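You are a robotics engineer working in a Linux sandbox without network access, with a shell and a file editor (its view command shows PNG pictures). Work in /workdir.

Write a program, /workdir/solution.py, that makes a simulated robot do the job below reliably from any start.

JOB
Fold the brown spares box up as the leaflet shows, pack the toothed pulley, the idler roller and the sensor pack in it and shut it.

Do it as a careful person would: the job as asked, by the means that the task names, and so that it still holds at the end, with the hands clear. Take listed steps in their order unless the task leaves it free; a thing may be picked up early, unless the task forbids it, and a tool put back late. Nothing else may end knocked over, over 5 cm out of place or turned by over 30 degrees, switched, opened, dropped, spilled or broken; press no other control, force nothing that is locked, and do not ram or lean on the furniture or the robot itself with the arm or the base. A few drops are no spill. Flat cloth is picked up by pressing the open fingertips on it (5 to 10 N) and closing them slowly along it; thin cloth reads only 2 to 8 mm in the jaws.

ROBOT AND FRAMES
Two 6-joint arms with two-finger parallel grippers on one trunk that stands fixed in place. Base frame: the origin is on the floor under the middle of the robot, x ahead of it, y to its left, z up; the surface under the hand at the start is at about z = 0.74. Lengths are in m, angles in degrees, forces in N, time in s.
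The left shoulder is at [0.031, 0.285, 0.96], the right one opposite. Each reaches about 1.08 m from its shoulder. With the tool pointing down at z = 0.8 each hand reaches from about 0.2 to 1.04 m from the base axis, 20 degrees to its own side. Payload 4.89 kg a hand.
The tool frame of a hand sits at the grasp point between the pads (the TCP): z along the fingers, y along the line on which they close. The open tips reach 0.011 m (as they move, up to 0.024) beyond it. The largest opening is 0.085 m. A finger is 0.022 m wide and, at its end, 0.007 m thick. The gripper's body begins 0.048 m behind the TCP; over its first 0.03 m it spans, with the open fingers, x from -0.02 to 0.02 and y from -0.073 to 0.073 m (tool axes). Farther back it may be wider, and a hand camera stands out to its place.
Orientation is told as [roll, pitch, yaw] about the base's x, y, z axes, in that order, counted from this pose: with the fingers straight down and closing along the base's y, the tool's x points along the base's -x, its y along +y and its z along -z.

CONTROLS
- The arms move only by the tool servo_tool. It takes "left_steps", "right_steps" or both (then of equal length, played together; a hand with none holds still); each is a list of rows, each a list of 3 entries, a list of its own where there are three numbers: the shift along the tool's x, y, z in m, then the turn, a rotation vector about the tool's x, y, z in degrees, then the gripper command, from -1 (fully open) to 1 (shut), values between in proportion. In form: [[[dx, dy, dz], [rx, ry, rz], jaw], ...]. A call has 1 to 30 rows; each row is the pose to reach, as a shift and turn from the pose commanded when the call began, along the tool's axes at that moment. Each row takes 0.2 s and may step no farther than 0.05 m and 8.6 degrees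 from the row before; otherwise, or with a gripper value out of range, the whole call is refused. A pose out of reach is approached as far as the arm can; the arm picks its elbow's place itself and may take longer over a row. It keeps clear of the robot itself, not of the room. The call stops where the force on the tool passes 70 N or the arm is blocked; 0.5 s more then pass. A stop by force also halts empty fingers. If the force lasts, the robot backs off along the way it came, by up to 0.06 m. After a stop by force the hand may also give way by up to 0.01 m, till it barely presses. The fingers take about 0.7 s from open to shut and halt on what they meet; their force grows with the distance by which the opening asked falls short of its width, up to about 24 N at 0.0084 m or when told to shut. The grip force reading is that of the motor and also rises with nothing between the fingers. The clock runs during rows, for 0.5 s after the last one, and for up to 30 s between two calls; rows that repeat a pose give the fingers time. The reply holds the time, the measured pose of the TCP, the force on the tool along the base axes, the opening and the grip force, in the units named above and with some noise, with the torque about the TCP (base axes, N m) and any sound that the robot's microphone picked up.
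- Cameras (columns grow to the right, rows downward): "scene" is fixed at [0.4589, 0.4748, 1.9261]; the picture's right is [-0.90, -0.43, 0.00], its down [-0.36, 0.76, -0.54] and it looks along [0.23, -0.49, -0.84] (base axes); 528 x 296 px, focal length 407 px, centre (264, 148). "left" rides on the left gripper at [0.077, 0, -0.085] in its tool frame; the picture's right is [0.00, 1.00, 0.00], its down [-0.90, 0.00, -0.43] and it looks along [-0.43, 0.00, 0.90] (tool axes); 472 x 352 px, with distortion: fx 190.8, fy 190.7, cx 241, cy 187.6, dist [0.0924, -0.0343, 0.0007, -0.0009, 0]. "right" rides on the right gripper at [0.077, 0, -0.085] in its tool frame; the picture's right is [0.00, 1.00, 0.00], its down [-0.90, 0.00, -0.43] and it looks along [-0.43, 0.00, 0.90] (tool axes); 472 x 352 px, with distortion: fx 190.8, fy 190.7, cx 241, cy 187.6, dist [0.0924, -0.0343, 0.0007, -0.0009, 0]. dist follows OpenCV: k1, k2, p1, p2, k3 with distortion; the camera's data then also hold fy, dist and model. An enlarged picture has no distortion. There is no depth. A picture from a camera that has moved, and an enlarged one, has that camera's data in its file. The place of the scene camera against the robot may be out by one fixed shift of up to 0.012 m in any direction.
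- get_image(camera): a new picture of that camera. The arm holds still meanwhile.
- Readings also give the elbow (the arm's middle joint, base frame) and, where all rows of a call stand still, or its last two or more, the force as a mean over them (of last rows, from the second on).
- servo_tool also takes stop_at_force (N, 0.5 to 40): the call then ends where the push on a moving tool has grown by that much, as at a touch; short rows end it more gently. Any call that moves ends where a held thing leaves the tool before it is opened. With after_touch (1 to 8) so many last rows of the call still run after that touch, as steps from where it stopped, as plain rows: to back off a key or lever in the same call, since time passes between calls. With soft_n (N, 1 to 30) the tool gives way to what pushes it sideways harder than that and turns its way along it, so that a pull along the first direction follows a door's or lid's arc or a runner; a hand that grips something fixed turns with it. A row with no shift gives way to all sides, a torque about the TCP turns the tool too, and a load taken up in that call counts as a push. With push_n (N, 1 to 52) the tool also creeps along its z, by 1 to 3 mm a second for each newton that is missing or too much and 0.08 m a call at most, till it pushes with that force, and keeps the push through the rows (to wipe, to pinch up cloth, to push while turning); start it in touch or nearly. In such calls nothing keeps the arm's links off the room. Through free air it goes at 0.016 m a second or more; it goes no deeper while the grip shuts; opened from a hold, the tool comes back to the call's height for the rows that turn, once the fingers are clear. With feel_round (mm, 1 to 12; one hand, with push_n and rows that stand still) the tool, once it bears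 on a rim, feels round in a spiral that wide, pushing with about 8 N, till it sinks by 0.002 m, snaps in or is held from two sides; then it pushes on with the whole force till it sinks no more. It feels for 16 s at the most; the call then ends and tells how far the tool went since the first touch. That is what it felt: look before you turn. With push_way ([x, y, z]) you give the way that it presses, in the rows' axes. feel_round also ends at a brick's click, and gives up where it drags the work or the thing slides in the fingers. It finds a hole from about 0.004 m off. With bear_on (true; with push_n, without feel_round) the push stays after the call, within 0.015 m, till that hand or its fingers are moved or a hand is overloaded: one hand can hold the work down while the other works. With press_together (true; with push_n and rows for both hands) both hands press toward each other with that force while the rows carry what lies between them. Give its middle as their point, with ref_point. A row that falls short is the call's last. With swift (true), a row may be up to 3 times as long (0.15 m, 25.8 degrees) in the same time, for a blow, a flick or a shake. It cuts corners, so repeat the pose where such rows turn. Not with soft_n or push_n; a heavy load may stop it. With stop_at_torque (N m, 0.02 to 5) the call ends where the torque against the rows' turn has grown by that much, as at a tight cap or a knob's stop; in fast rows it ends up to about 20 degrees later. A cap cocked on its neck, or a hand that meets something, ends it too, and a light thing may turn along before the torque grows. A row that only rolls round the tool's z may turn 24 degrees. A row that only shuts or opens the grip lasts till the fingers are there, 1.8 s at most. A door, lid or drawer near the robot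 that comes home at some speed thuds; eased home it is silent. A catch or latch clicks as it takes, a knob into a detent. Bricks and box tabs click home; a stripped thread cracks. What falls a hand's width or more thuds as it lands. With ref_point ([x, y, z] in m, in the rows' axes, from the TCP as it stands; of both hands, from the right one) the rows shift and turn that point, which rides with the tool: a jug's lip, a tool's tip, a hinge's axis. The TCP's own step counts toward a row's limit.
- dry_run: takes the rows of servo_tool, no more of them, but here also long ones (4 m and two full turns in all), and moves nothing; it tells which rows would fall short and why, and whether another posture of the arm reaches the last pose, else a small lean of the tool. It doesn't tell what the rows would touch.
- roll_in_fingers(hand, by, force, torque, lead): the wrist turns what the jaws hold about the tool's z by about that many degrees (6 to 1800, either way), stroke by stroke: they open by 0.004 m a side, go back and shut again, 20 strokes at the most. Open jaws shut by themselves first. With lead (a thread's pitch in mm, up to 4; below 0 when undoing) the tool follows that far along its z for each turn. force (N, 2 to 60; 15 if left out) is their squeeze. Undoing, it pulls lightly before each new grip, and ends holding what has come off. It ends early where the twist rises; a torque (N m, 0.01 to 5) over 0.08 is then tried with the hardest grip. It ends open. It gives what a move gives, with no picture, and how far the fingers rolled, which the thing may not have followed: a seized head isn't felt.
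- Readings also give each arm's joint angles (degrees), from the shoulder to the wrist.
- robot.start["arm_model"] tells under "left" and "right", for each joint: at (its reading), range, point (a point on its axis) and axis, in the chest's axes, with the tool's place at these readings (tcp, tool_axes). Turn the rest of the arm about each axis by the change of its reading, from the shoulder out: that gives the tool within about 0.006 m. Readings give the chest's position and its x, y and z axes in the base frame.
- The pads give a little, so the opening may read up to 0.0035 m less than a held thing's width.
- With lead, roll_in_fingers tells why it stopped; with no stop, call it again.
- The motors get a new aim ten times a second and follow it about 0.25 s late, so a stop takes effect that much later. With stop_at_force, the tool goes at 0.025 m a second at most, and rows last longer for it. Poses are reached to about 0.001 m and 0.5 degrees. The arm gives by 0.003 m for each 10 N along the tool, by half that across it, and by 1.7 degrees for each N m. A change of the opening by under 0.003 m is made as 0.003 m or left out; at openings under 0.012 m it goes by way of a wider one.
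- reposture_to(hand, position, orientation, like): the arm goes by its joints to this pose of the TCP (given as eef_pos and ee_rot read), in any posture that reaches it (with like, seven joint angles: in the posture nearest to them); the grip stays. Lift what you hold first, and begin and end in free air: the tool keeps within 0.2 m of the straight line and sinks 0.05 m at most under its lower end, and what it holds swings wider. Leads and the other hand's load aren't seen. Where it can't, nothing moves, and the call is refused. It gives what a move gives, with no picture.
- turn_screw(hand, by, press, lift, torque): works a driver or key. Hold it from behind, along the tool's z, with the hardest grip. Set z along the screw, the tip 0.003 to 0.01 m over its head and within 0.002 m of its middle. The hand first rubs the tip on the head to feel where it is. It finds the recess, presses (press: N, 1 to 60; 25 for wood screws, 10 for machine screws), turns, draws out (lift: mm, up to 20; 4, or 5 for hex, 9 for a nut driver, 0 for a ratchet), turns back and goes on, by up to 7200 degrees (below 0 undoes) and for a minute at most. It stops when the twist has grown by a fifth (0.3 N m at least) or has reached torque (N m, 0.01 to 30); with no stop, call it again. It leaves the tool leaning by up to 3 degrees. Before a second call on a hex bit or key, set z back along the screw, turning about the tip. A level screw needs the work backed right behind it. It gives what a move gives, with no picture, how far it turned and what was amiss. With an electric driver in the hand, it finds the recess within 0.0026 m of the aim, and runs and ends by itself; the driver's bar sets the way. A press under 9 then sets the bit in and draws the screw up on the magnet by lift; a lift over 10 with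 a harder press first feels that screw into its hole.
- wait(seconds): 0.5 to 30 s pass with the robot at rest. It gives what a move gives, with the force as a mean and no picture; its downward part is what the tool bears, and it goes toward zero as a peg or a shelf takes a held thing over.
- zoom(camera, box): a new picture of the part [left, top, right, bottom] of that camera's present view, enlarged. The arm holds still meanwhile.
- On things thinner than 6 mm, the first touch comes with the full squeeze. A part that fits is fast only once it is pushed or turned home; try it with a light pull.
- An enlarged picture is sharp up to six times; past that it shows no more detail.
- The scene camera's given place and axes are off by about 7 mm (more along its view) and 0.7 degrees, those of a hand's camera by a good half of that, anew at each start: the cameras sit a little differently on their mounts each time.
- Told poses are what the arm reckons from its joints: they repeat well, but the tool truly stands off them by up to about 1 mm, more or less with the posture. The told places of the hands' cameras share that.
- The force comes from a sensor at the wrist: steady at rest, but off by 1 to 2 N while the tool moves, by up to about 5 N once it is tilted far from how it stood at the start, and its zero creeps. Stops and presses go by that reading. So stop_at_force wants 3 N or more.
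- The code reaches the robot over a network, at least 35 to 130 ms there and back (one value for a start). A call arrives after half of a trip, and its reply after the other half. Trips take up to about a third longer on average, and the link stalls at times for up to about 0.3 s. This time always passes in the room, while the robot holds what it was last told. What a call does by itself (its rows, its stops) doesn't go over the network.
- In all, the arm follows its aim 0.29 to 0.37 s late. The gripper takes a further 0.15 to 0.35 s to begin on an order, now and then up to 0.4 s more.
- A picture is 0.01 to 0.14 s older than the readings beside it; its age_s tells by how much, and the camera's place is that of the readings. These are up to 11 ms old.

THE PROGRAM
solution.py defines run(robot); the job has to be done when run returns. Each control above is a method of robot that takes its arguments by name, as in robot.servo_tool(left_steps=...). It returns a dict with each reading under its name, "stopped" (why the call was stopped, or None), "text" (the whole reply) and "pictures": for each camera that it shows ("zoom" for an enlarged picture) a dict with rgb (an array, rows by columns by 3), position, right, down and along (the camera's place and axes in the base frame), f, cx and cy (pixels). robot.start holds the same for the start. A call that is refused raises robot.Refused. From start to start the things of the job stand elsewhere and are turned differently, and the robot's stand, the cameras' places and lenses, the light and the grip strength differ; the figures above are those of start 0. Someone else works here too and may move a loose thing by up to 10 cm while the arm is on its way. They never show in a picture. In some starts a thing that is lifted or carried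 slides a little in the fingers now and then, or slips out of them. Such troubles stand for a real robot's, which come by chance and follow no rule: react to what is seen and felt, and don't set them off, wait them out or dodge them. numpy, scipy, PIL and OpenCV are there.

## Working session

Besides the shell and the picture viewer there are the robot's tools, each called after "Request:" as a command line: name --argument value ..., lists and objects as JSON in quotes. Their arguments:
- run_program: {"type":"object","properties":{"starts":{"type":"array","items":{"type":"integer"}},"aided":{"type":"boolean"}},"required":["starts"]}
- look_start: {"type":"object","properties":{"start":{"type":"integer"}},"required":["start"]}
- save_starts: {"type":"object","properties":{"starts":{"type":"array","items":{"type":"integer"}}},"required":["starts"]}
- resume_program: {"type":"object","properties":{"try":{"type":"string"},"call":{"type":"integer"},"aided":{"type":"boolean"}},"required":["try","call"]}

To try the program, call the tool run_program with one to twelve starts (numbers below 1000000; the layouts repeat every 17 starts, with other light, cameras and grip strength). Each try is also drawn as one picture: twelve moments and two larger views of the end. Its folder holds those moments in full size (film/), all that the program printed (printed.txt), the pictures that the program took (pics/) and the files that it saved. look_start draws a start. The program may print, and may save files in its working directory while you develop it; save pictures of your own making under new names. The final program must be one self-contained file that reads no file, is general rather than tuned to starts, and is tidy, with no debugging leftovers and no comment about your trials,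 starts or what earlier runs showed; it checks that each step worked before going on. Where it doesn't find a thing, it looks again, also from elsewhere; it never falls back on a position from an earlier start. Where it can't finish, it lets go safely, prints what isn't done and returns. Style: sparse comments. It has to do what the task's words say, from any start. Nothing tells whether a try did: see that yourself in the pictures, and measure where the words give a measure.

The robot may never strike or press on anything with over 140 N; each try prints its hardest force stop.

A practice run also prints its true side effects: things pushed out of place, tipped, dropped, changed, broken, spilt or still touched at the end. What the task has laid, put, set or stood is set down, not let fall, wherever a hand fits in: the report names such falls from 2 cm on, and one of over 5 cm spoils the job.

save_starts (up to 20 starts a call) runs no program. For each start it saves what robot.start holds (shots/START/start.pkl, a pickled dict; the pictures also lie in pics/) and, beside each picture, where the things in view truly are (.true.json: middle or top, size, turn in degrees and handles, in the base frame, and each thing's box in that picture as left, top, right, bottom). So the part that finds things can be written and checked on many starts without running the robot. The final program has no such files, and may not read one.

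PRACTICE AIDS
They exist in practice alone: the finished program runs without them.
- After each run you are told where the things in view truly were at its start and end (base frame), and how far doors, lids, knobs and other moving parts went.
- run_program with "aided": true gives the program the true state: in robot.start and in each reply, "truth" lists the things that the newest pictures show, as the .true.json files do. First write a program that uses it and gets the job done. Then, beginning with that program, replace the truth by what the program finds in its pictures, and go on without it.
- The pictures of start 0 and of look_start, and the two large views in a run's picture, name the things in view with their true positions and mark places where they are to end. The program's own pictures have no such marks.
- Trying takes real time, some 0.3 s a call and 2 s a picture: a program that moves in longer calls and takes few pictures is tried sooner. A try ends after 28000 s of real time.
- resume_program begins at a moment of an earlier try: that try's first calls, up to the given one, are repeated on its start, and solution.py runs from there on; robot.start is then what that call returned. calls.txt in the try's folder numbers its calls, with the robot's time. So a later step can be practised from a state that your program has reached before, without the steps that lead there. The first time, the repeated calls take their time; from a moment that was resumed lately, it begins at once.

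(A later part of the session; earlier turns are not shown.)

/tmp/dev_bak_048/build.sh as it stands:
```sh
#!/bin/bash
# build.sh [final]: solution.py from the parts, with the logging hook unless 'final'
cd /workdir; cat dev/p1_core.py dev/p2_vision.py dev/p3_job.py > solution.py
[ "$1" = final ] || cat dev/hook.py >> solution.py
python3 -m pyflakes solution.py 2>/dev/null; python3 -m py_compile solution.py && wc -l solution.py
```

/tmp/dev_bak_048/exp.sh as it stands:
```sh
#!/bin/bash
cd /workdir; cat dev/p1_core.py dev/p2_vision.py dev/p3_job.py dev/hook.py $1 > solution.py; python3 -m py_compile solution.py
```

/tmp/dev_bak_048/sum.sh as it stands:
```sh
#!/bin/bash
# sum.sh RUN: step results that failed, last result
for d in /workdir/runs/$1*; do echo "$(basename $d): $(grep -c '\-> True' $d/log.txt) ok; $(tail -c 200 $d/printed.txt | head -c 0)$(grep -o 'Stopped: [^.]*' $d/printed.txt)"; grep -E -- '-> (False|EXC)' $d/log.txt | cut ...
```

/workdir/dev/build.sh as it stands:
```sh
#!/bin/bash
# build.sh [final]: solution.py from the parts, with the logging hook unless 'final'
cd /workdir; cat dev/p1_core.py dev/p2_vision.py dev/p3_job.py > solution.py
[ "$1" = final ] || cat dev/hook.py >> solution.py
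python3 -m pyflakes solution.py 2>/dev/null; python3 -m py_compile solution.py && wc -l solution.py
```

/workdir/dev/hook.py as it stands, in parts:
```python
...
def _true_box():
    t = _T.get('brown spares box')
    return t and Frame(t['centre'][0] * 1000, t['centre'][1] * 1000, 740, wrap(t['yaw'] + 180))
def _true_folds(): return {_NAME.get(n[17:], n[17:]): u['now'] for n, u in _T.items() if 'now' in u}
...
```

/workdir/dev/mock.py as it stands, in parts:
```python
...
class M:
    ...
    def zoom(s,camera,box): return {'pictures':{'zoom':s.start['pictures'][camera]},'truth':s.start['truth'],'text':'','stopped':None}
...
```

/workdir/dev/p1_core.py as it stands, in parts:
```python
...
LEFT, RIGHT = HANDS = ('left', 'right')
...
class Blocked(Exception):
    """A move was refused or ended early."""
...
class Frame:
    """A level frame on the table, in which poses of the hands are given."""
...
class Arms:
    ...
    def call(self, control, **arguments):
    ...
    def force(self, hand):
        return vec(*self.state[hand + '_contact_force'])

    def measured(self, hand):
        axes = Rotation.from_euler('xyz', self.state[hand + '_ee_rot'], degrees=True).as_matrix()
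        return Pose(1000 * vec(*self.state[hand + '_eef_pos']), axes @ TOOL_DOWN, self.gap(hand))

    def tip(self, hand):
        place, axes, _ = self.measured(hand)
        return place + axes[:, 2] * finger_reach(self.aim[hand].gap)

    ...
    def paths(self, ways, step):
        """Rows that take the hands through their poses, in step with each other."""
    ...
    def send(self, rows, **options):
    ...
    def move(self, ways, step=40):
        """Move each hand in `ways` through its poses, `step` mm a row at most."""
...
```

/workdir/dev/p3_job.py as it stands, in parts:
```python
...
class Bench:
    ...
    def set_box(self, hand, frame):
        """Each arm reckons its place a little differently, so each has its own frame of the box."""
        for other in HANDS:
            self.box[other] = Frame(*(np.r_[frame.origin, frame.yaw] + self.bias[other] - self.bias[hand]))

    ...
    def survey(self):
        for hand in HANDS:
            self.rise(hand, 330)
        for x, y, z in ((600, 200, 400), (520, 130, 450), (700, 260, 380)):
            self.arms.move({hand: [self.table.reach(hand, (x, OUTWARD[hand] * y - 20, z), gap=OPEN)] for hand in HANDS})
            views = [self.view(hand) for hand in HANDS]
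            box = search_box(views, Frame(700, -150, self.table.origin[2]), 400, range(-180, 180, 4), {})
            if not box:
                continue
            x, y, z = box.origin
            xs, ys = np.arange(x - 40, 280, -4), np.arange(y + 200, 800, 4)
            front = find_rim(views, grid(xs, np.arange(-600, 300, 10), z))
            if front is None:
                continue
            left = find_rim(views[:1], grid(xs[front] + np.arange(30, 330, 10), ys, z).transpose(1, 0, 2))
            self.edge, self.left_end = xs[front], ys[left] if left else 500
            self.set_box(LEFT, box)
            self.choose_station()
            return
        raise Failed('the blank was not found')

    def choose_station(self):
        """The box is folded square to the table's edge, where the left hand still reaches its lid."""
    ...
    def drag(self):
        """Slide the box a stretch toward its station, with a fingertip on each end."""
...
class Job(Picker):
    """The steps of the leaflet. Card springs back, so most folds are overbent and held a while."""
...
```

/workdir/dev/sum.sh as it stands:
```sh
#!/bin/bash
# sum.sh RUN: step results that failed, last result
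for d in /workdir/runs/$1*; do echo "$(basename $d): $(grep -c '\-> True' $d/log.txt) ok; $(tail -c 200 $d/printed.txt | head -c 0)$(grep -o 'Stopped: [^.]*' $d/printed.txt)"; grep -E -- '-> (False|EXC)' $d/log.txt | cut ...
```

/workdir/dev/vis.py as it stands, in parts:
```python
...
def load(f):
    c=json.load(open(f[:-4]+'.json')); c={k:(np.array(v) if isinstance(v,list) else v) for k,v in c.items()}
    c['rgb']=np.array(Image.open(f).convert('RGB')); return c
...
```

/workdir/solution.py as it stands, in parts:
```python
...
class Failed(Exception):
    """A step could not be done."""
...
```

```bash
cd /workdir && dev/sum.sh 065; grep -n -E 'STOP' runs/065_start20402/log.txt | grep -v -i -E 'touch|grown|grew' | cut -c1-260 | head -30; echo; grep -n -B22 -A22 'EXC' runs/065_start20402/log.txt | cut -c1-260
```

```text
065_start20402: 22 ok; 
    == find the blank -> EXC Blocked('stopped in row 15 (right hand): the force on the tool passed its limit at 70 N (the readings are from after the stop); the commanded pos
24:#31 48s drag:756<bring_to_station:1035 L[-30.4 170.    2.7] F[-0.   0.1  1.3] g0  STOP stopped in row 20 (left hand): the force on the tool changed 
25:#33 53s drag:756<bring_to_station:1035 R[  43.1 -324.7    2.9] F[0.1 0.  1. ] g0  STOP stopped in row 21 (right hand): the force on the tool change 
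27:#35 58s drag:761<bring_to_station:1035 L[-100.1  135.6    3.2] F[-0.1 -0.7  0. ] g0 R[  90.8 -327.5    2.7] F[-0.9 -0.2  3.9] g0  STOP stopped in row 15 (right hand): the force on the tool passed stops so far: 1, the hardest at 70 N
57:#72 116s drag:756<bring_to_station:1035 L[-23.4 169.3   3.1] F[0.2 0.5 1.1] g0  STOP stopped in row 21 (left hand): the force on the tool changed stops so far: 1, the hardest at 70 N
58:#74 122s drag:756<bring_to_station:1035 R[   0.8 -327.     2.7] F[0.5 0.4 1. ] g0  STOP stopped in row 22 (right hand): the force on the tool change stops so far: 1, the hardest at 70 N
73:#90 149s drag:756<bring_to_station:1035 L[ -8.2 170.    3. ] F[-0.5  0.3  1.1] g0  STOP stopped in row 22 (left hand): the force on the tool changed stops so far: 1, the hardest at 70 N
74:#92 155s drag:756<bring_to_station:1035 R[  -0.6 -325.1    2.9] F[0.6 0.2 1.2] g0  STOP stopped in row 20 (right hand): the force on the tool change stops so far: 1, the hardest at 70 N
88:#107 182s feel_table:687<gauge:696 L[  0.6 109.5   3. ] F[0.1 0.3 1.2] g0  STOP stopped in row 15 (left hand): the force on the tool changed stops so far: 1, the hardest at 70 N
93:#113 194s feel_table:687<gauge:696 R[   0.2 -109.9    2.8] F[-0.2  0.2  1. ] g0  STOP stopped in row 13 (right hand): the force on the tool change stops so far: 1, the hardest at 70 N
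550:#549 969s carry:989<pack:1056 L[-42.4   9.2   2.9] F[0.  1.3 0.6] g41  STOP stopped in row 13 (left hand): the force on the tool changed stops so far: 1, the hardest at 70 N
574:#577 1008s carry:989<pack:1056 L[45.7 10.1  3. ] F[ 0.2 -0.1  0.5] g37  STOP stopped in row 13 (left hand): the force on the tool changed stops so far: 1, the hardest at 70 N
603:#612 1054s carry:989<pack:1056 L[  2.  -43.1   3.1] F[0.2 0.6 1. ] g40  STOP stopped in row 13 (left hand): the force on the tool changed stops so far: 1, the hardest at 70 N

6-#8 10s stand_by:632<calibrate:666 R[  65.2 -476.6  260.8] F[-0.1  0.7  0. ] g85   
7-#9 13s calibrate:673<find_blank:1435 L[-35.7 124.8 240. ] F[0.1 0.7 0. ] g85   
8-#12 17s calibrate:673<find_blank:1435 L[-35.4 125.5 169.6] F[ 0.1 -0.2 -0.4] g85   
9-#15 22s calibrate:673<find_blank:1435 L[ 13.9 -47.7 240.6] F[-0.7  0.6 -0.1] g85   
10-#18 26s calibrate:673<find_blank:1435 L[  9.2 -28.5 149.9] F[0.1 0.  0.5] g85   
11-  search_box [604. -78. 740.] -13 err
12-  fit_box [596.6 -84.7 740. ] -14.0 err  mount[-0.6 -5.5  9.3  0.2  0.1  0.2 -0.1]
13-  fit_box [596.6 -84.7 740. ] -14.0 err 
14-  fit_box [596.5 -84.7 740. ] -14.0 err 
15-#21 28s stand_by:632<bring_to_station:1024 R[  56.2 -475.6  260.2] F[ 0.4  0.6 -0.5] g85   
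16-#22 31s find_items:868<bring_to_station:1026 L[-34.8 253.9 289.2] F[-0.  -0.7 -0.5] g85   
17-  find_item sensor pack span 300 [846. 146.] -85
18-  find_item idler roller span 300 [586. 246.] 0
19-  find_item toothed pulley span 300 [706. 248.] 0
20-#25 37s glance:709<look:716 L[  1.  140.4 170.1] F[ 0.2  0.1 -0.7] g85   
21-  fit_box [596.5 -84.4 740. ] -14.0 err 
22-#28 40s drag:753<bring_to_station:1035 R[  43.1 -324.3   30.2] F[ 0.1 -0.1  0.5] g0   
23-#29 42s drag:753<bring_to_station:1035 L[-29.9 170.1  30.1] F[-0.6 -0.2  1.1] g0   
24-#31 48s drag:756<bring_to_station:1035 L[-30.4 170.    2.7] F[-0.   0.1  1.3] g0  STOP stopped in row 20 (left hand): the force on the tool changed 
25-#33 53s drag:756<bring_to_station:1035 R[  43.1 -324.7    2.9] F[0.1 0.  1. ] g0  STOP stopped in row 21 (right hand): the force on the tool change 
26-#34 54s drag:760<bring_to_station:1035 L[-30.4 170.1   2.4] F[-4.1  0.9 17.4] g0 R[  43.2 -324.8    2.5] F[-3.8  0.2 19.5] g0   
27-#35 58s drag:761<bring_to_station:1035 L[-100.1  135.6    3.2] F[-0.1 -0.7  0. ] g0 R[  90.8 -327.5    2.7] F[-0.9 -0.2  3.9] g0  STOP stopped in row 15 (right hand): the force on the tool passed stops so far: 1, the hardest at 70 N
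28:== find the blank -> EXC Blocked('stopped in row 15 (right hand): the force on the tool passed its limit at 70 N (the readings are from after the stop); the commanded pose is now the measured one')
29-#36 60s back_off:827<_attempt_logged:1528 L[-99.5 135.8  32.4] F[ 0.4  0.8 -0.3] g0   stops so far: 1, the hardest at 70 N
30-#37 61s back_off:828<_attempt_logged:1528 R[  90.9 -327.4    2.7] F[-0.8 -0.6  3.4] g0   stops so far: 1, the hardest at 70 N
31-#38 62s rise:628<back_off:829 L[-100.1  135.6  129.9] F[ 0.1  0.2 -0.5] g0   stops so far: 1, the hardest at 70 N
32-#39 64s back_off:827<_attempt_logged:1528 R[  90.7 -327.3   32.3] F[-0.3  0.3  0. ] g0   stops so far: 1, the hardest at 70 N
33-#41 66s rise:628<back_off:829 R[  90.2 -327.4  129.9] F[ 0.   0.3 -0.6] g0   stops so far: 1, the hardest at 70 N
34-== find the blank
35-#42 68s rise:628<survey:636 L[-99.4 135.6 330.6] F[-0.5  0.3 -0.7] g0   stops so far: 1, the hardest at 70 N
36-#43 69s rise:628<survey:636 R[  89.7 -327.3  329.8] F[ 0.1 -0.2 -0.4] g0   stops so far: 1, the hardest at 70 N
37-#44 72s survey:638<find_blank:1434 L[-60.4 257.5 400.7] F[-0.7  0.2 -0.9] g85 R[  35.  -130.1  399.8] F[ 0.  -0.2  0.1] g85   stops so far: 1, the hardest at 70 N
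38-  search_box [574. -90. 740.] -4 err
39-#49 78s stand_by:632<calibrate:666 R[  -6.5 -472.7  261.4] F[-0.1  0.4  0.4] g85   stops so far: 1, the hardest at 70 N
40-#50 81s calibrate:673<find_blank:1435 L[ -9.6 129.5 240.4] F[-0.6  0.5 -0.6] g85   stops so far: 1, the hardest at 70 N
41-#53 85s calibrate:673<find_blank:1435 L[ -9.4 129.6 169.3] F[0.2 0.  0.2] g85   stops so far: 1, the hardest at 70 N
42-#56 89s calibrate:673<find_blank:1435 L[  4.3 -50.2 239.6] F[ 0.2  0.3 -0.1] g85   stops so far: 1, the hardest at 70 N
43-#59 94s calibrate:673<find_blank:1435 L[  2.4 -30.2 149.5] F[ 0.3 -0.2  0. ] g85   stops so far: 1, the hardest at 70 N
44-  search_box [ 574. -102.  740.] -1 err
45-  fit_box [574.2 -97.9 740. ] -2.5 err  mount[-0.2 -5.8  9.2  0.2  0.   0.3 -0. ]
46-  fit_box [574.1 -97.7 740. ] -2.5 err 
47-  fit_box [574.  -98.1 740. ] -2.5 err 
48-#62 96s stand_by:632<bring_to_station:1024 R[ -18.9 -464.6  261.2] F[ 0.1  0.3 -0.4] g85   stops so far: 1, the hardest at 70 N
49-#63 99s find_items:868<bring_to_station:1026 L[ 39.2 270.6 289.2] F[-0.2 -0.   0.1] g85   stops so far: 1, the hardest at 70 N
50-  find_item sensor pack span 300 [846. 146.] -85
```

```bash
cd /workdir && sed -n 50,100p runs/065_start20402/log.txt | sed 's/stops so far.*//' | cut -c1-220; ls runs/065_start20402/pics | head -50; ls runs/065_start20402/film | head -30
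```

```text
  find_item sensor pack span 300 [846. 146.] -85
  find_item idler roller span 300 [586. 246.] 0
  find_item toothed pulley span 300 [706. 248.] 0
#66 104s glance:709<look:716 L[  0.4 140.5 169.5] F[-0.6  0.7  0.2] g85   
  fit_box [574.  -97.5 740. ] -2.6 err 
#69 108s drag:753<bring_to_station:1035 R[   0.6 -326.5   30.6] F[-0.1  0.5  0.2] g0   
#70 110s drag:753<bring_to_station:1035 L[-22.9 169.1  29.8] F[-0.9 -0.2  0.3] g0   
#72 116s drag:756<bring_to_station:1035 L[-23.4 169.3   3.1] F[0.2 0.5 1.1] g0  STOP stopped in row 21 (left hand): the force on the tool changed 
#74 122s drag:756<bring_to_station:1035 R[   0.8 -327.     2.7] F[0.5 0.4 1. ] g0  STOP stopped in row 22 (right hand): the force on the tool change 
#75 123s drag:760<bring_to_station:1035 L[-23.4 169.3   2.6] F[-7.5  1.4 18.9] g0 R[   0.8 -326.9    2.3] F[ 0.4 -3.1 18.6] g0   
#76 126s drag:761<bring_to_station:1035 L[-41.1 117.7   2.3] F[-0.6  7.6 17.1] g0 R[   2.1 -375.6    2.3] F[-0.5  7.8 19.8] g0   
#77 127s drag:763<bring_to_station:1035 L[-42.6 116.    4.4] F[-1.7  0.  -0.8] g0 R[   1.4 -377.9    4. ] F[ 0.1  0.4 -0.3] g0   
#78 128s drag:763<bring_to_station:1035 L[-42.7 116.   16.7] F[-0.7 -0.1 -0.3] g0 R[   1.3 -377.7   16.2] F[-0.   0.3 -0.3] g0   
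#79 129s drag:763<bring_to_station:1035 L[-42.4 115.8  94.5] F[-1.3  0.1 -0.9] g0 R[   1.2 -377.6   93.8] F[-0.   0.3 -0.5] g0   
#80 130s rise:628<find_items:867 L[-22.7 170.2 110.5] F[-0.2  0.3 -0.4] g0   
#81 133s find_items:868<bring_to_station:1026 L[ 64.9 320.1 289.6] F[-0.8 -0.1 -0.8] g85   
  find_item sensor pack span 300 [846. 146.] -85
  find_item idler roller span 300 [586. 246.] 0
  find_item toothed pulley span 300 [706. 248.] 0
#84 139s glance:709<look:716 L[ -0.4 140.2 170.6] F[-0.9  0.2  0. ] g85   
  fit_box [ 564.6 -142.8  740. ] -1.0 err 
#87 141s drag:753<bring_to_station:1035 R[  -0.6 -324.9   30. ] F[-0.2  0.6  0.5] g0   
#88 144s drag:753<bring_to_station:1035 L[ -8.  170.   30.1] F[-1.6 -0.1  0.6] g0   
#90 149s drag:756<bring_to_station:1035 L[ -8.2 170.    3. ] F[-0.5  0.3  1.1] g0  STOP stopped in row 22 (left hand): the force on the tool changed 
#92 155s drag:756<bring_to_station:1035 R[  -0.6 -325.1    2.9] F[0.6 0.2 1.2] g0  STOP stopped in row 20 (right hand): the force on the tool change 
#93 156s drag:760<bring_to_station:1035 L[ -8.2 170.1   2.7] F[-4.4  2.7 17.9] g0 R[  -0.7 -325.1    2.5] F[-3.4  1.9 19.8] g0   
#94 160s drag:761<bring_to_station:1035 L[-14.2 164.6   2.5] F[ 0.5  7.8 17.7] g0 R[   0.6 -329.5    2.3] F[-1.9  7.7 19.8] g0   
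#95 161s drag:763<bring_to_station:1035 L[-17.3 162.6   4.4] F[ 0.1  0.6 -0.2] g0 R[  -0.2 -332.3    4.7] F[ 0.2  0.4 -0.4] g0   
#96 162s drag:763<bring_to_station:1035 L[-16.4 162.5  16.8] F[-0.2  0.7 -0.6] g0 R[  -0.4 -332.4   16.3] F[ 0.3  0.6 -0.1] g0   
#97 162s drag:763<bring_to_station:1035 L[-16.4 162.7  94.8] F[-1.2  0.3 -0.6] g0 R[   0.1 -332.4   94.7] F[-0.1  0.2 -0.3] g0   
#98 163s rise:628<find_items:867 L[ -8.3 170.3 110.6] F[-0.5  0.4 -0.6] g0   
#99 167s find_items:868<bring_to_station:1026 L[ 64.8 320.2 290.1] F[ 0.   0.4 -0.5] g85   
  find_item sensor pack span 300 [846. 146.] -85
  find_item idler roller span 300 [586. 246.] 0
  find_item toothed pulley span 300 [706. 248.] 0
#102 172s glance:709<look:716 L[ -0.8 139.6 169.7] F[-0.5  0.9  0.4] g85   
  fit_box [ 560.9 -149.1  740. ] -0.2 err 
#105 177s feel_table:685<gauge:696 L[  0.8 109.5  14.7] F[-1.1 -0.3  0.4] g0   
#107 182s feel_table:687<gauge:696 L[  0.6 109.5   3. ] F[0.1 0.3 1.2] g0  STOP stopped in row 15 (left hand): the force on the tool changed 
#108 183s feel_table:690<gauge:696 L[  0.7 109.4  17.4] F[-0.9  0.3 -1. ] g0   
#109 184s rise:628<feel_table:691 L[  0.5 109.6 109.5] F[-0.7  0.7 -0.7] g0   
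#110 187s stand_by:632<gauge:699 L[-30.3 449.1 259.1] F[-0.6 -0.1  0.1] g85   
#111 189s feel_table:685<gauge:696 R[   0.1 -109.9   14. ] F[0.4 0.4 0.4] g0   
#113 194s feel_table:687<gauge:696 R[   0.2 -109.9    2.8] F[-0.2  0.2  1. ] g0  STOP stopped in row 13 (right hand): the force on the tool change 
#114 195s feel_table:690<gauge:696 R[  -0.1 -110.1   17.6] F[-0.1  0.4 -0.7] g0   
#115 196s rise:628<feel_table:691 R[   0.2 -110.3  110.3] F[0.1 0.6 0. ] g0   
#116 198s stand_by:632<gauge:699 R[ -27.  -410.7  260.4] F[-0.   0.8 -0.5] g85   
#117 199s stand_by:632<calibrate:666 R[ -26.7 -410.4  260. ] F[-0.2  0.6 -0.2] g85   
#118 202s calibrate:673<gauge:701 L[ -0.  130.8 239.6] F[-0.5  0.5 -0.5] g85   
#121 207s calibrate:673<gauge:701 L[ -0.2 128.8 170.1] F[-0.6  0.4  0.9] g85   
#124 211s calibrate:673<gauge:701 L[  0.3 -49.8 239.3] F[-1.   0.3 -0.4] g85   
000_left.json
000_left.png
000_right.json
000_right.png
000_scene.json
000_scene.png
006_left.json
006_left.png
008_right.json
008_right.png
013_left.json
013_left.png
017_left.json
017_left.png
020_left.json
020_left.png
024_left.json
024_left.png
029_left.json
029_left.png
033_left.json
033_left.png
058_left.json
058_left.png
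060_right.json
060_right.png
065_left.json
065_left.png
069_left.json
069_left.png
073_left.json
073_left.png
076_left.json
076_left.png
081_left.json
081_left.png
085_left.json
085_left.png
104_left.json
104_left.png
108_left.json
108_left.png
125_left.json
125_left.png
129_left.json
129_left.png
147_left.json
147_left.png
151_left.json
151_left.png
00_0s.png
01_37s.png
02_72s.png
03_123s.png
04_182s.png
05_260s.png
06_365s.png
07_510s.png
08_668s.png
09_822s.png
10_962s.png
11_1122s.png
```

```bash
cd /workdir && sed -n 28,42p runs/064_start20402/calls.txt; python3 -c "
from PIL import Image
d='runs/065_start20402/pics/'
fs=['006_left','008_right','033_left','058_left','060_right','085_left']
W=Image.new('RGB',(472*3,352*2))
for i,f in enumerate(fs): W.paste(Image.open(d+f+'.png').convert('RGB'),(472*(i%3),352*(i//3)))
W.save('/tmp/m.png')
"; cat dev/exp.sh; cat dev/resume.py
```

```text
28 40.2 s servo_tool
29 41.7 s servo_tool
30 42.8 s wait
31 47.5 s servo_tool
32 48.6 s wait
33 53.3 s servo_tool
34 54.2 s servo_tool
35 57.9 s servo_tool
36 59.5 s servo_tool
37 60.6 s wait
38 61.9 s servo_tool
39 63.7 s servo_tool
40 64.8 s wait
41 66.1 s servo_tool
42 67.9 s servo_tool
#!/bin/bash
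cd /workdir; cat dev/p1_core.py dev/p2_vision.py dev/p3_job.py dev/hook.py dev/resume.py $1 > solution.py; python3 -m py_compile solution.py
def restore(robot, path):
    S = pickle.load(open(path, 'rb')); j = Job(robot); _JOB.append(j); _N[0] = int(path.split('_')[-1][:-4])
    for t in robot.start.get('truth') or []: _T[t['name']] = t
    for k in ('mount', 'bias', 'folds', 'edge', 'left_end'): setattr(j, k, S[k])
    for k in ('box', 'items'): setattr(j, k, {n: Frame(*f) for n, f in S[k].items()})
    j.holding = S['holding'] and Hold(*S['holding']); j.arms.aim = {h: Pose(*p) for h, p in S['aim'].items()}
    j.choose_station()
    steps = list(j.steps()); names = [s[0] for s in steps]
    return j, steps[names.index(S['what'].replace('lock the inner wall', 'click the tabs home')) + 1:]
def carry_on(j, steps):
    try:
        for s in steps: j.attempt(*s)
    except (Failed, Blocked) as e: print('Stopped:', e, '.'); j.back_off()
    finally: pickle.dump(_DUMP, open('dump.pkl', 'wb'))
```

View /tmp/m.png

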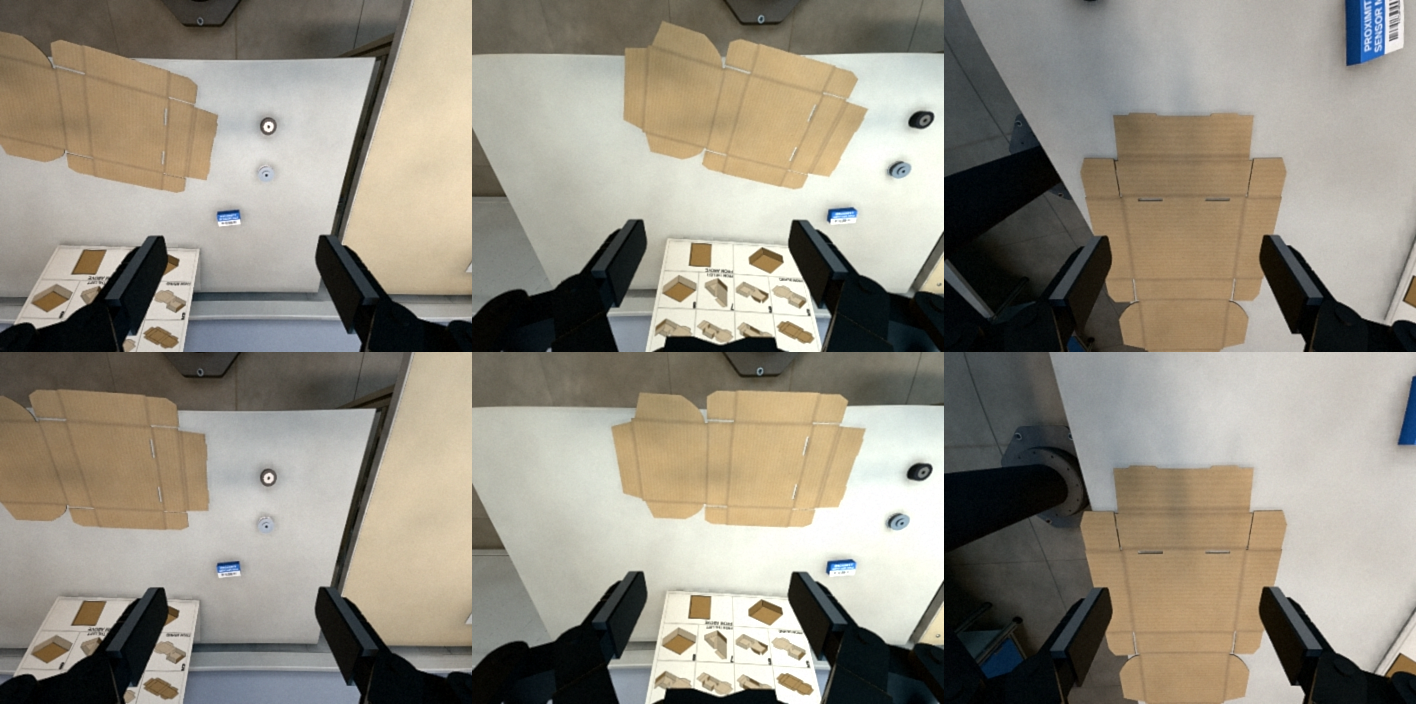

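```bash
cd /workdir && cat > /tmp/exp_drag.py <<'EOF'
def run(robot):
    j = Job(robot); _JOB.append(j); _N[0] = 27
    for t in robot.start.get('truth') or []: _T[t['name']] = t
    j.set_box(LEFT, Frame(596.5, -84.4, 740, -14.0)); j.edge = 456; j.left_end = 500; j.choose_station()
    print('station', j.station.origin)
    arms = j.arms; move = arms.move
    def split(ways, step=40):
        if step != 12: return move(ways, step)
        rows = arms.paths(ways, step)
        for i in range(len(rows[LEFT])):
            s = arms.send({h: r[i:i+1] for h, r in rows.items()})
            print(i + 1, ' '.join(f"{h[0]} tip{arms.tip(h)} aim{rows[h][i].place - arms.measured(h).place} F{arms.force(h)} T{np.array(arms.state[h + '_ft_torque'])}" for h in HANDS), s or '')
            if i % 3 == 0:
                r = arms.call('get_image', camera='scene')
                b = _true_box(); print('    box', b and (b.origin, b.yaw), {k: v for k, v in _true_folds().items() if abs(v) > 0.2})
            if s: raise Blocked(s)
    arms.move = split
    try: j.drag()
    except Blocked as e: print(e)
EOF
dev/exp.sh /tmp/exp_drag.py
```

```text
(no output)
```

Request:
resume_program --try "065_start20402" --call 27 --aided true

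```text
start 20402: the program ran to its end; ended at 75 s after 37 calls; force stops 0; side effects: none; picture: runs/066_start20402/film.png
truly, at the start (base frame, m): brown spares box middle [0.596, -0.085, 0.741], turned 166.0 degrees; toothed pulley middle [0.705, 0.247, 0.75], turned 14.0 degrees; brown spares box inside top [0.595, -0.087, 0.743], turned 166.0 degrees; idler roller middle [0.585, 0.245, 0.75], turned 175.0 degrees; sensor pack middle [0.844, 0.145, 0.75], turned 96.0 degrees; brown spares box back wall middle [0.568, -0.195, 0.741], turned to -0.0 degrees (shut 90.0, open 0.0); brown spares box right back ear middle [0.454, -0.166, 0.741], turned to 0.0 degrees (shut 90.0, open 0.0); brown spares box right side middle [0.481, -0.056, 0.741], turned to -0.0 degrees (shut 90.0, open 0.0); brown spares box lid middle [0.542, -0.3, 0.741], turned to 0.0 degrees (shut 90.0, open 0.0); brown spares box right lid wing middle [0.437, -0.277, 0.741], turned to 0.0 degrees (shut 90.0, open 0.0); brown spares box left back ear middle [0.683, -0.223, 0.741], turned to 0.0 degrees (shut 90.0, open 0.0); brown spares box left side middle [0.711, -0.114, 0.741], turned to 0.0 degrees (shut 90.0, open 0.0); brown spares box left lid wing middle [0.646, -0.329, 0.741], turned to 0.0 degrees (shut 90.0, open 0.0); brown spares box front wall middle [0.623, 0.025, 0.741], turned to -0.0 degrees (shut 90.0, open 0.0); brown spares box right front ear middle [0.508, 0.053, 0.741], turned to -0.0 degrees (shut 90.0, open 0.0); brown spares box lid flap middle [0.517, -0.4, 0.741], turned to 0.0 degrees (shut 90.0, open 0.0)
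truly, at the end (base frame, m): brown spares box middle [0.57, -0.147, 0.742], turned 178.0 degrees; toothed pulley middle [0.705, 0.247, 0.75], turned 14.0 degrees; brown spares box inside top [0.57, -0.148, 0.743], turned 178.0 degrees; idler roller middle [0.585, 0.245, 0.75], turned 175.0 degrees; sensor pack middle [0.844, 0.145, 0.75], turned 96.0 degrees; brown spares box lid flap middle [0.56, -0.471, 0.742], turned to -0.0 degrees (shut 90.0, open 0.0); brown spares box inner wall middle [0.576, 0.026, 0.742], turned to 0.2 degrees (shut 90.0, open 0.0); brown spares box wall top middle [0.575, -0.004, 0.742], turned to -0.2 degrees (shut 90.0, open 0.0); brown spares box front wall middle [0.574, -0.033, 0.742], turned to 0.0 degrees (shut 90.0, open 0.0); brown spares box right front ear middle [0.456, -0.03, 0.742], turned to 0.0 degrees (shut 90.0, open 0.0); brown spares box lid middle [0.563, -0.368, 0.742], turned to 0.0 degrees (shut 90.0, open 0.0); brown spares box left lid wing middle [0.671, -0.375, 0.742], turned to 0.2 degrees (shut 90.0, open 0.0); brown spares box left front ear middle [0.692, -0.038, 0.742], turned to 0.0 degrees (shut 90.0, open 0.0); brown spares box right side middle [0.452, -0.143, 0.742], turned to 0.0 degrees (shut 90.0, open 0.0); brown spares box right lid wing middle [0.455, -0.368, 0.742], turned to 0.1 degrees (shut 90.0, open 0.0); brown spares box back wall middle [0.567, -0.26, 0.741], turned to 0.0 degrees (shut 90.0, open 0.0)
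truly, parts that move: brown spares box back wall turns from 90 (shut) to 0 (open) degrees: -0 at the start, -0 to 0.1 on the way, 0 at the end; brown spares box right back ear turns from 90 (shut) to 0 (open) degrees: 0 at the start, 0 to 0 on the way, 0 at the end; brown spares box right side turns from 90 (shut) to 0 (open) degrees: -0 at the start, -0 to -0 on the way, 0 at the end; brown spares box lid turns from 90 (shut) to 0 (open) degrees: 0 at the start, -0.1 to 0 on the way, 0 at the end; brown spares box right lid wing turns from 90 (shut) to 0 (open) degrees: 0 at the start, 0 to 0.1 on the way, 0.1 at the end; brown spares box left back ear turns from 90 (shut) to 0 (open) degrees: 0 at the start, 0 to 0 on the way, 0 at the end; brown spares box left side turns from 90 (shut) to 0 (open) degrees: 0 at the start, 0 to 0 on the way, 0 at the end; brown spares box left lid wing turns from 90 (shut) to 0 (open) degrees: 0 at the start, 0 to 0.2 on the way, 0.2 at the end
2.4] aim[ 0.8  0.1 -7.7] F[-8.1  0.  19.6] T[-0.1  0.1  0.1] 
    box (array([580., -85., 740.]), -6.0) {'inner wall': 0.3}
8 l tip[552.7  86.8 742.7] aim[-4.1  0.2 -7.9] F[ 6.9  1.4 13.8] T[-0.1 -0.1  0. ] r tip[ 592.8 -411.6  742.4] aim[ 1.5  0.3 -7.7] F[-8.2 -0.4 19.8] T[0.  0.1 0.1] 
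9 l tip[544.3  86.2 742.8] aim[-4.3  0.1 -8. ] F[ 7.  -0.3 15.4] T[ 0.1 -0.1  0.1] r tip[ 597.9 -411.1  742.2] aim[ 1.3  0.6 -7.5] F[-7.7  0.  20.2] T[-0.1  0.1  0.1] 
10 l tip[534.9  85.3 742.6] aim[-3.5  0.3 -7.8] F[ 7.4  1.1 15.7] T[ 0.  -0.1  0.1] r tip[ 603.2 -410.4  742.3] aim[ 0.9  1.  -7.6] F[-8.  -2.2 20.9] T[-0.1  0.2  0.1] 
    box (array([571., -84., 740.]), -2.0) {'inner wall': 0.3}
11 l tip[533.5  81.3 742.7] aim[-2.3 -2.2 -7.9] F[ 2.   8.8 18.1] T[0.1 0.1 0.1] r tip[ 604.5 -413.6  742.5] aim[-0.3 -2.2 -7.8] F[-2.4  7.  20. ] T[0.1 0.1 0. ] 
12 l tip[532.8  74.7 742.8] aim[-1.6 -2.1 -8. ] F[ 0.2  7.4 19.1] T[0.  0.  0.1] r tip[ 605.1 -419.9  742.5] aim[-0.8 -2.4 -7.8] F[ 0.1  8.7 19.1] T[0.1 0.1 0. ] 
13 l tip[532.7  67.7 742.7] aim[-1.5 -1.7 -7.9] F[ 0.1  7.1 17.7] T[ 0.1 -0.   0.1] r tip[ 605.3 -426.4  742.4] aim[-1.  -2.5 -7.7] F[ 0.2  8.3 18.5] T[0.1 0.1 0. ] 
    box (array([ 570., -101.,  740.]), -2.0) {}
14 l tip[532.7  60.8 742.6] aim[-1.5 -1.3 -7.8] F[-0.9  7.4 17. ] T[0.2 0.  0. ] r tip[ 605.4 -432.8  742.2] aim[-1.2 -2.6 -7.5] F[-0.4  7.1 18.5] T[0.1 0.1 0. ] 
15 l tip[533.2  54.6 742.7] aim[-2.  -1.8 -7.9] F[ 0.5  6.  16.8] T[ 0.1 -0.1  0. ] r tip[ 605.2 -439.4  742.3] aim[-1.  -2.6 -7.6] F[ 0.   8.6 19.3] T[0.1 0.1 0. ] 
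16 l tip[533.1  47.8 742.7] aim[-1.9 -1.6 -7.9] F[-0.6  6.  17.4] T[ 0.1 -0.1  0. ] r tip[ 605.3 -446.3  742.3] aim[-1.1 -2.3 -7.6] F[-0.7  8.4 19.4] T[0.1 0.1 0. ] 
    box (array([ 571., -120.,  740.]), -2.0) {'inner wall': 0.3}
17 l tip[532.6  41.  742.6] aim[-1.4 -1.2 -7.8] F[-0.3  7.1 17.7] T[ 0.1 -0.1  0. ] r tip[ 605.3 -452.8  742.2] aim[-1.1 -2.3 -7.5] F[ 0.1  7.8 18.1] T[0.1 0.  0. ] 
18 l tip[532.5  34.5 742.7] aim[-1.4 -1.3 -7.9] F[-1.6  6.  15.2] T[ 0.2 -0.   0. ] r tip[ 605.2 -460.1  742.5] aim[-1.  -1.6 -7.8] F[-0.4  7.1 18.2] T[0.1 0.1 0. ] 
19 l tip[532.7  28.2 742.7] aim[-1.5 -1.5 -7.9] F[ 0.5  7.2 16.3] T[ 0.1 -0.   0.1] r tip[ 605.2 -466.4  742.4] aim[-1.  -1.8 -7.7] F[-0.3  7.3 18.7] T[0.1 0.  0. ] 
    box (array([ 571., -139.,  740.]), -2.0) {}
20 l tip[532.9  21.  742.4] aim[-1.7 -1.  -7.6] F[ 0.4  5.7 16. ] T[ 0.1 -0.   0.1] r tip[ 605.4 -473.1  742.3] aim[-1.1 -1.7 -7.6] F[-0.2  8.1 20.2] T[0.1 0.1 0. ]
```

```bash
cd /workdir && cat > /tmp/exp_drag2.py <<'EOF'
def run(robot):
    j = Job(robot); _JOB.append(j); _N[0] = 27
    for t in robot.start.get('truth') or []: _T[t['name']] = t
    j.set_box(LEFT, Frame(596.5, -84.4, 740, -14.0)); j.edge = 456; j.left_end = 500; j.choose_station()
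    arms = j.arms; move = arms.move
    def logged(ways, step=40):
        if step != 12: return move(ways, step)
        rows = arms.paths(ways, step)
        s = arms.send(rows)
        print(arms.state['text'])
        print(' '.join(f"{h[0]} tip{arms.tip(h)} F{arms.force(h)}" for h in HANDS), s or '')
        if s: raise Blocked(s)
    arms.move = logged
    try: j.drag()
    except Blocked as e: print(e)
EOF
dev/exp.sh /tmp/exp_drag2.py
```

```text
(no output)
```

Request:
resume_program --try "065_start20402" --call 27 --aided false

```text
start 20402: the program ran to its end; ended at 62 s after 11 calls; force stops 0; side effects: none; picture: runs/067_start20402/film.png
truly, at the start (base frame, m): brown spares box middle [0.596, -0.085, 0.741], turned 166.0 degrees; toothed pulley middle [0.705, 0.247, 0.75], turned 14.0 degrees; brown spares box inside top [0.595, -0.087, 0.743], turned 166.0 degrees; idler roller middle [0.585, 0.245, 0.75], turned 175.0 degrees; sensor pack middle [0.844, 0.145, 0.75], turned 96.0 degrees; brown spares box back wall middle [0.568, -0.195, 0.741], turned to -0.0 degrees (shut 90.0, open 0.0); brown spares box right back ear middle [0.454, -0.166, 0.741], turned to 0.0 degrees (shut 90.0, open 0.0); brown spares box right side middle [0.481, -0.056, 0.741], turned to -0.0 degrees (shut 90.0, open 0.0); brown spares box lid middle [0.542, -0.3, 0.741], turned to 0.0 degrees (shut 90.0, open 0.0); brown spares box right lid wing middle [0.437, -0.277, 0.741], turned to 0.0 degrees (shut 90.0, open 0.0); brown spares box left back ear middle [0.683, -0.223, 0.741], turned to 0.0 degrees (shut 90.0, open 0.0); brown spares box left side middle [0.711, -0.114, 0.741], turned to 0.0 degrees (shut 90.0, open 0.0);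 brown spares box left lid wing middle [0.646, -0.329, 0.741], turned to 0.0 degrees (shut 90.0, open 0.0); brown spares box front wall middle [0.623, 0.025, 0.741], turned to -0.0 degrees (shut 90.0, open 0.0); brown spares box right front ear middle [0.508, 0.053, 0.741], turned to -0.0 degrees (shut 90.0, open 0.0); brown spares box lid flap middle [0.517, -0.4, 0.741], turned to 0.0 degrees (shut 90.0, open 0.0)
truly, at the end (base frame, m): brown spares box middle [0.572, -0.146, 0.742], turned 178.0 degrees; toothed pulley middle [0.705, 0.247, 0.75], turned 14.0 degrees; brown spares box inside top [0.572, -0.147, 0.743], turned 178.0 degrees; idler roller middle [0.585, 0.245, 0.75], turned 175.0 degrees; sensor pack middle [0.844, 0.145, 0.75], turned 96.0 degrees; brown spares box lid flap middle [0.559, -0.47, 0.742], turned to -0.0 degrees (shut 90.0, open 0.0); brown spares box inner wall middle [0.579, 0.027, 0.742], turned to 0.1 degrees (shut 90.0, open 0.0); brown spares box wall top middle [0.578, -0.003, 0.742], turned to -0.1 degrees (shut 90.0, open 0.0); brown spares box front wall middle [0.577, -0.032, 0.742], turned to -0.0 degrees (shut 90.0, open 0.0); brown spares box right front ear middle [0.459, -0.029, 0.742], turned to 0.0 degrees (shut 90.0, open 0.0); brown spares box lid middle [0.564, -0.367, 0.742], turned to 0.0 degrees (shut 90.0, open 0.0); brown spares box left lid wing middle [0.671, -0.374, 0.742], turned to 0.3 degrees (shut 90.0, open 0.0); brown spares box left front ear middle [0.695, -0.038, 0.742], turned to 0.0 degrees (shut 90.0, open 0.0); brown spares box right side middle [0.454, -0.141, 0.742], turned to 0.0 degrees (shut 90.0, open 0.0); brown spares box right lid wing middle [0.456, -0.366, 0.742], turned to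 0.1 degrees (shut 90.0, open 0.0); brown spares box back wall middle [0.568, -0.259, 0.741], turned to 0.0 degrees (shut 90.0, open 0.0)
truly, parts that move: brown spares box back wall turns from 90 (shut) to 0 (open) degrees: -0 at the start, -0 to -0 on the way, 0 at the end; brown spares box right back ear turns from 90 (shut) to 0 (open) degrees: 0 at the start, 0 to 0 on the way, 0 at the end; brown spares box right side turns from 90 (shut) to 0 (open) degrees: -0 at the start, -0 to -0 on the way, 0 at the end; brown spares box lid turns from 90 (shut) to 0 (open) degrees: 0 at the start, 0 to 0 on the way, 0 at the end; brown spares box right lid wing turns from 90 (shut) to 0 (open) degrees: 0 at the start, 0 to 0.1 on the way, 0.1 at the end; brown spares box left back ear turns from 90 (shut) to 0 (open) degrees: 0 at the start, 0 to 0 on the way, 0 at the end; brown spares box left side turns from 90 (shut) to 0 (open) degrees: 0 at the start, 0 to 0 on the way, 0 at the end; brown spares box left lid wing turns from 90 (shut) to 0 (open) degrees: 0 at the start, 0 to 0.3 on the way, 0.3 at the end
time_s: 58.8
left_eef_pos: [0.5326, 0.0214, 0.7668]
left_ee_rot: [0.4, 0.2, -90.1]
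left_contact_force: [0.2, 9.0, 18.0]
left_ft_torque: [-0.05, 0.04, 0.03]
left_opening: 0.0
left_grasp_force: 29.6
left_joint angles: [27.8, 35.7, 0.0, 103.6, 139.5, 90.4, -62.3]
left_elbow: [0.2759, 0.298, 1.3051]
right_eef_pos: [0.6047, -0.4734, 0.7662]
right_ee_rot: [0.4, -0.4, 0.0]
right_contact_force: [0.2, 6.8, 18.4]
right_ft_torque: [0.12, 0.03, 0.01]
right_opening: 0.0
right_grasp_force: 30.0
right_joint angles: [-20.0, 29.3, 0.0, 116.2, 145.7, 89.5, -20.0]
right_elbow: [0.258, -0.4849, 1.3311]
left joints allow a turn about the tool's z of: [110.0, -230.0]
right joints allow a turn about the tool's z of: [190.0, -150.0]
chest position: [-0.0007, 0.0004, 0.9601]
chest axes: [[1.0, 0.0, 0.0007], [0.0, 1.0, -0.0006], [-0.0007, 0.0006, 1.0]]
l tip[532.8  21.5 742.8] F[ 0.2  9.  18. ] r tip[ 604.9 -473.2  742.2] F[ 0.2  6.8 18.4]
```

```bash
cd /workdir && ls runs | head -20; find . -name '*zoom*.png' | head; ls *.png /tmp/*leaf* dev/*leaf* 2>/dev/null
```

```text
002_start3
003_start3
004_start3
005_start3
006_start3
007_start3
008_start3
009_start3
010_start3
011_start3
012_start3
013_start3
014_start3
015_start3
016_start3
017_start3
018_start3
019_start3
020_start3
021_start3
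./runs/005_start3/pics/011_zoom.png
./runs/005_start3/pics/021_zoom.png
./runs/005_start3/pics/012_zoom.png
./runs/005_start3/pics/007_zoom.png
./runs/005_start3/pics/020_zoom.png
./runs/005_start3/pics/016_zoom.png
./runs/005_start3/pics/006_zoom.png
./runs/005_start3/pics/017_zoom.png
./runs/002_start3/pics/004_zoom.png
./runs/002_start3/pics/008_zoom.png
```

```bash
cd /workdir && ls runs/002_start3/pics runs/003_start3/pics | head -60; python3 -c "
from PIL import Image
import glob
fs=sorted(glob.glob('runs/002_start3/pics/*zoom.png'))
ims=[Image.open(f).convert('RGB') for f in fs]
print([(f,i.size) for f,i in zip(fs,ims)])
w=max(i.size[0] for i in ims);h=max(i.size[1] for i in ims)
n=len(ims);c=3;r=(n+c-1)//c
W=Image.new('RGB',(w*c,h*r))
for k,i in enumerate(ims): W.paste(i,(w*(k%c),h*(k//c)))
W.thumbnail((1800,1400));W.save('/tmp/leaf.png')
"
```

```text
runs/002_start3/pics:
000_left.json
000_left.png
000_right.json
000_right.png
000_scene.json
000_scene.png
002_right.json
002_right.png
003_zoom.json
003_zoom.png
004_zoom.json
004_zoom.png
005_zoom.json
005_zoom.png
006_zoom.json
006_zoom.png
007_zoom.json
007_zoom.png
008_zoom.json
008_zoom.png
011_right.json
011_right.png

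runs/003_start3/pics:
000_left.json
000_left.png
000_right.json
000_right.png
000_scene.json
000_scene.png
003_right.json
003_right.png
004_zoom.json
004_zoom.png
005_zoom.json
005_zoom.png
006_zoom.json
006_zoom.png
007_zoom.json
007_zoom.png
008_zoom.json
008_zoom.png
009_zoom.json
009_zoom.png
010_zoom.json
010_zoom.png
011_zoom.json
011_zoom.png
012_zoom.json
012_zoom.png
013_zoom.json
013_zoom.png
014_zoom.json
014_zoom.png
015_zoom.json
015_zoom.png
018_right.json
018_right.png
019_zoom.json
[('runs/002_start3/pics/003_zoom.png', (472, 351)), ('runs/002_start3/pics/004_zoom.png', (472, 351)), ('runs/002_start3/pics/005_zoom.png', (472, 351)), ('runs/002_start3/pics/006_zoom.png', (472, 351)), ('runs/002_start3/pics/007_zoom.png', (472, 351)), ('runs/002_start3/pics/008_zoom.png', (528, 296))]
```

View /tmp/leaf.png

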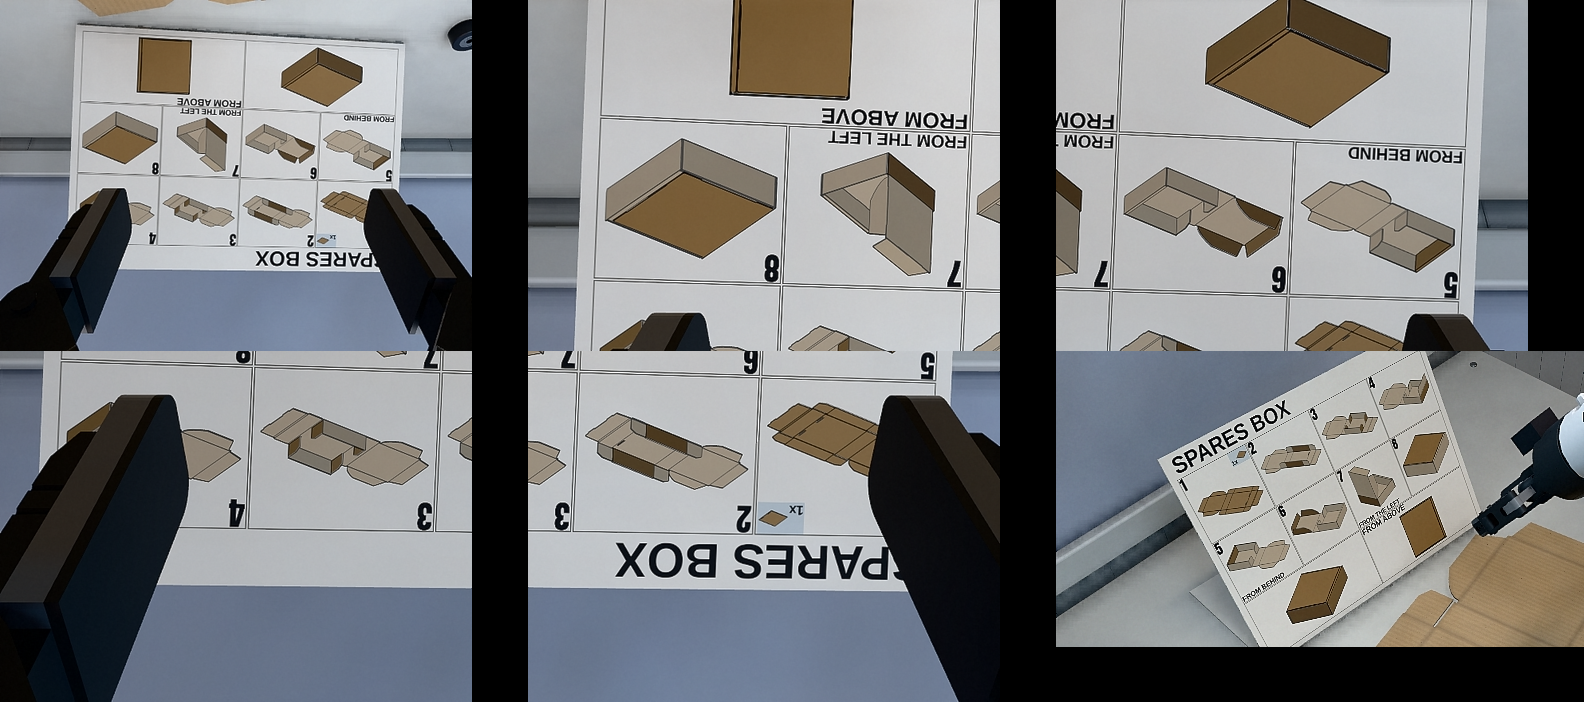

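```bash
cd /workdir && python3 - <<'EOF'
import glob, pickle, re, os
res={}
for d in sorted(glob.glob('runs/05[0-9]_*')+glob.glob('runs/06[0-9]_*')):
    fs=sorted(glob.glob(d+'/state_*.pkl'), key=lambda f:int(re.findall(r'state_(\d+)',f)[0]))
    if not fs: continue
    try: S=pickle.load(open(fs[0],'rb'))
    except Exception as e: continue
    n=int(d.split('start')[1])
    res.setdefault(n%17,[]).append((n,int(S['edge']),int(S['left_end'])))
for k in sorted(res): print(k, sorted(set(res[k])))
EOF
```

```text
0 [(17, 554, 308)]
1 [(18, 606, 456), (8008, 614, 450)]
2 [(2, 454, 446), (36, 454, 456), (20402, 454, 454)]
3 [(20, 454, 458), (7007, 458, 456)]
4 [(4, 458, 458), (38, 456, 456)]
5 [(5, 402, 462), (6006, 412, 454)]
6 [(6, 558, 414), (40, 560, 402)]
7 [(7, 408, 354), (5005, 410, 366)]
8 [(8, 606, 504), (25, 608, 516)]
9 [(9, 554, 402), (43, 556, 408), (4004, 554, 406)]
10 [(10, 508, 346), (12012, 506, 362)]
11 [(11, 504, 402), (28, 498, 414), (3003, 502, 410)]
12 [(12, 500, 454), (46, 506, 452), (11011, 504, 452)]
13 [(30, 612, 452), (2002, 606, 454)]
14 [(14, 558, 400), (10010, 560, 406)]
15 [(15, 456, 452), (1001, 458, 458)]
16 [(16, 456, 366), (50, 454, 358), (9009, 460, 358)]
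```

```bash
cd /workdir && python3 - <<'EOF'
p='dev/p3_job.py'; s=open(p).read()
old="""            self.edge, self.left_end = xs[front], ys[left] if left else 500
            self.set_box(LEFT, box)
            self.choose_station()
            return
        raise Failed('the blank was not found')
"""
new="""            self.edge, self.left_end = xs[front], ys[left or -1]
            self.set_box(LEFT, box)
            self.choose_station()
            if left:
                return
        if not self.station:
            raise Failed('the blank was not found')
"""
assert s.count(old)==1
open(p,'w').write(s.replace(old,new))
EOF
dev/build.sh final; diff /tmp/solution_final_064.py solution.py; grep -n -E 'open\(|pickle|truth|import |print\(' solution.py; awk 'length>120' solution.py | wc -l; cp solution.py /tmp/solution_final_068.py
```

```text
1464 solution.py
649c649
<             self.edge, self.left_end = xs[front], ys[left] if left else 500
---
>             self.edge, self.left_end = xs[front], ys[left or -1]
652,653c652,655
<             return
<         raise Failed('the blank was not found')
---
>             if left:
>                 return
>         if not self.station:
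>             raise Failed('the blank was not found')
6:from collections import namedtuple
8:import cv2
9:import numpy as np
10:from numpy.linalg import norm
11:from scipy.optimize import least_squares
12:from scipy.spatial.transform import Rotation
345:def footprint(flat, shape, origin, pitch):
371:        inside = footprint(flat, (2 * margin + 1,) * 2, -margin * pitch, pitch)
1464:        print(f'Stopped: {trouble}. Not done:', '; '.join(step[0] for step in steps))
0
```

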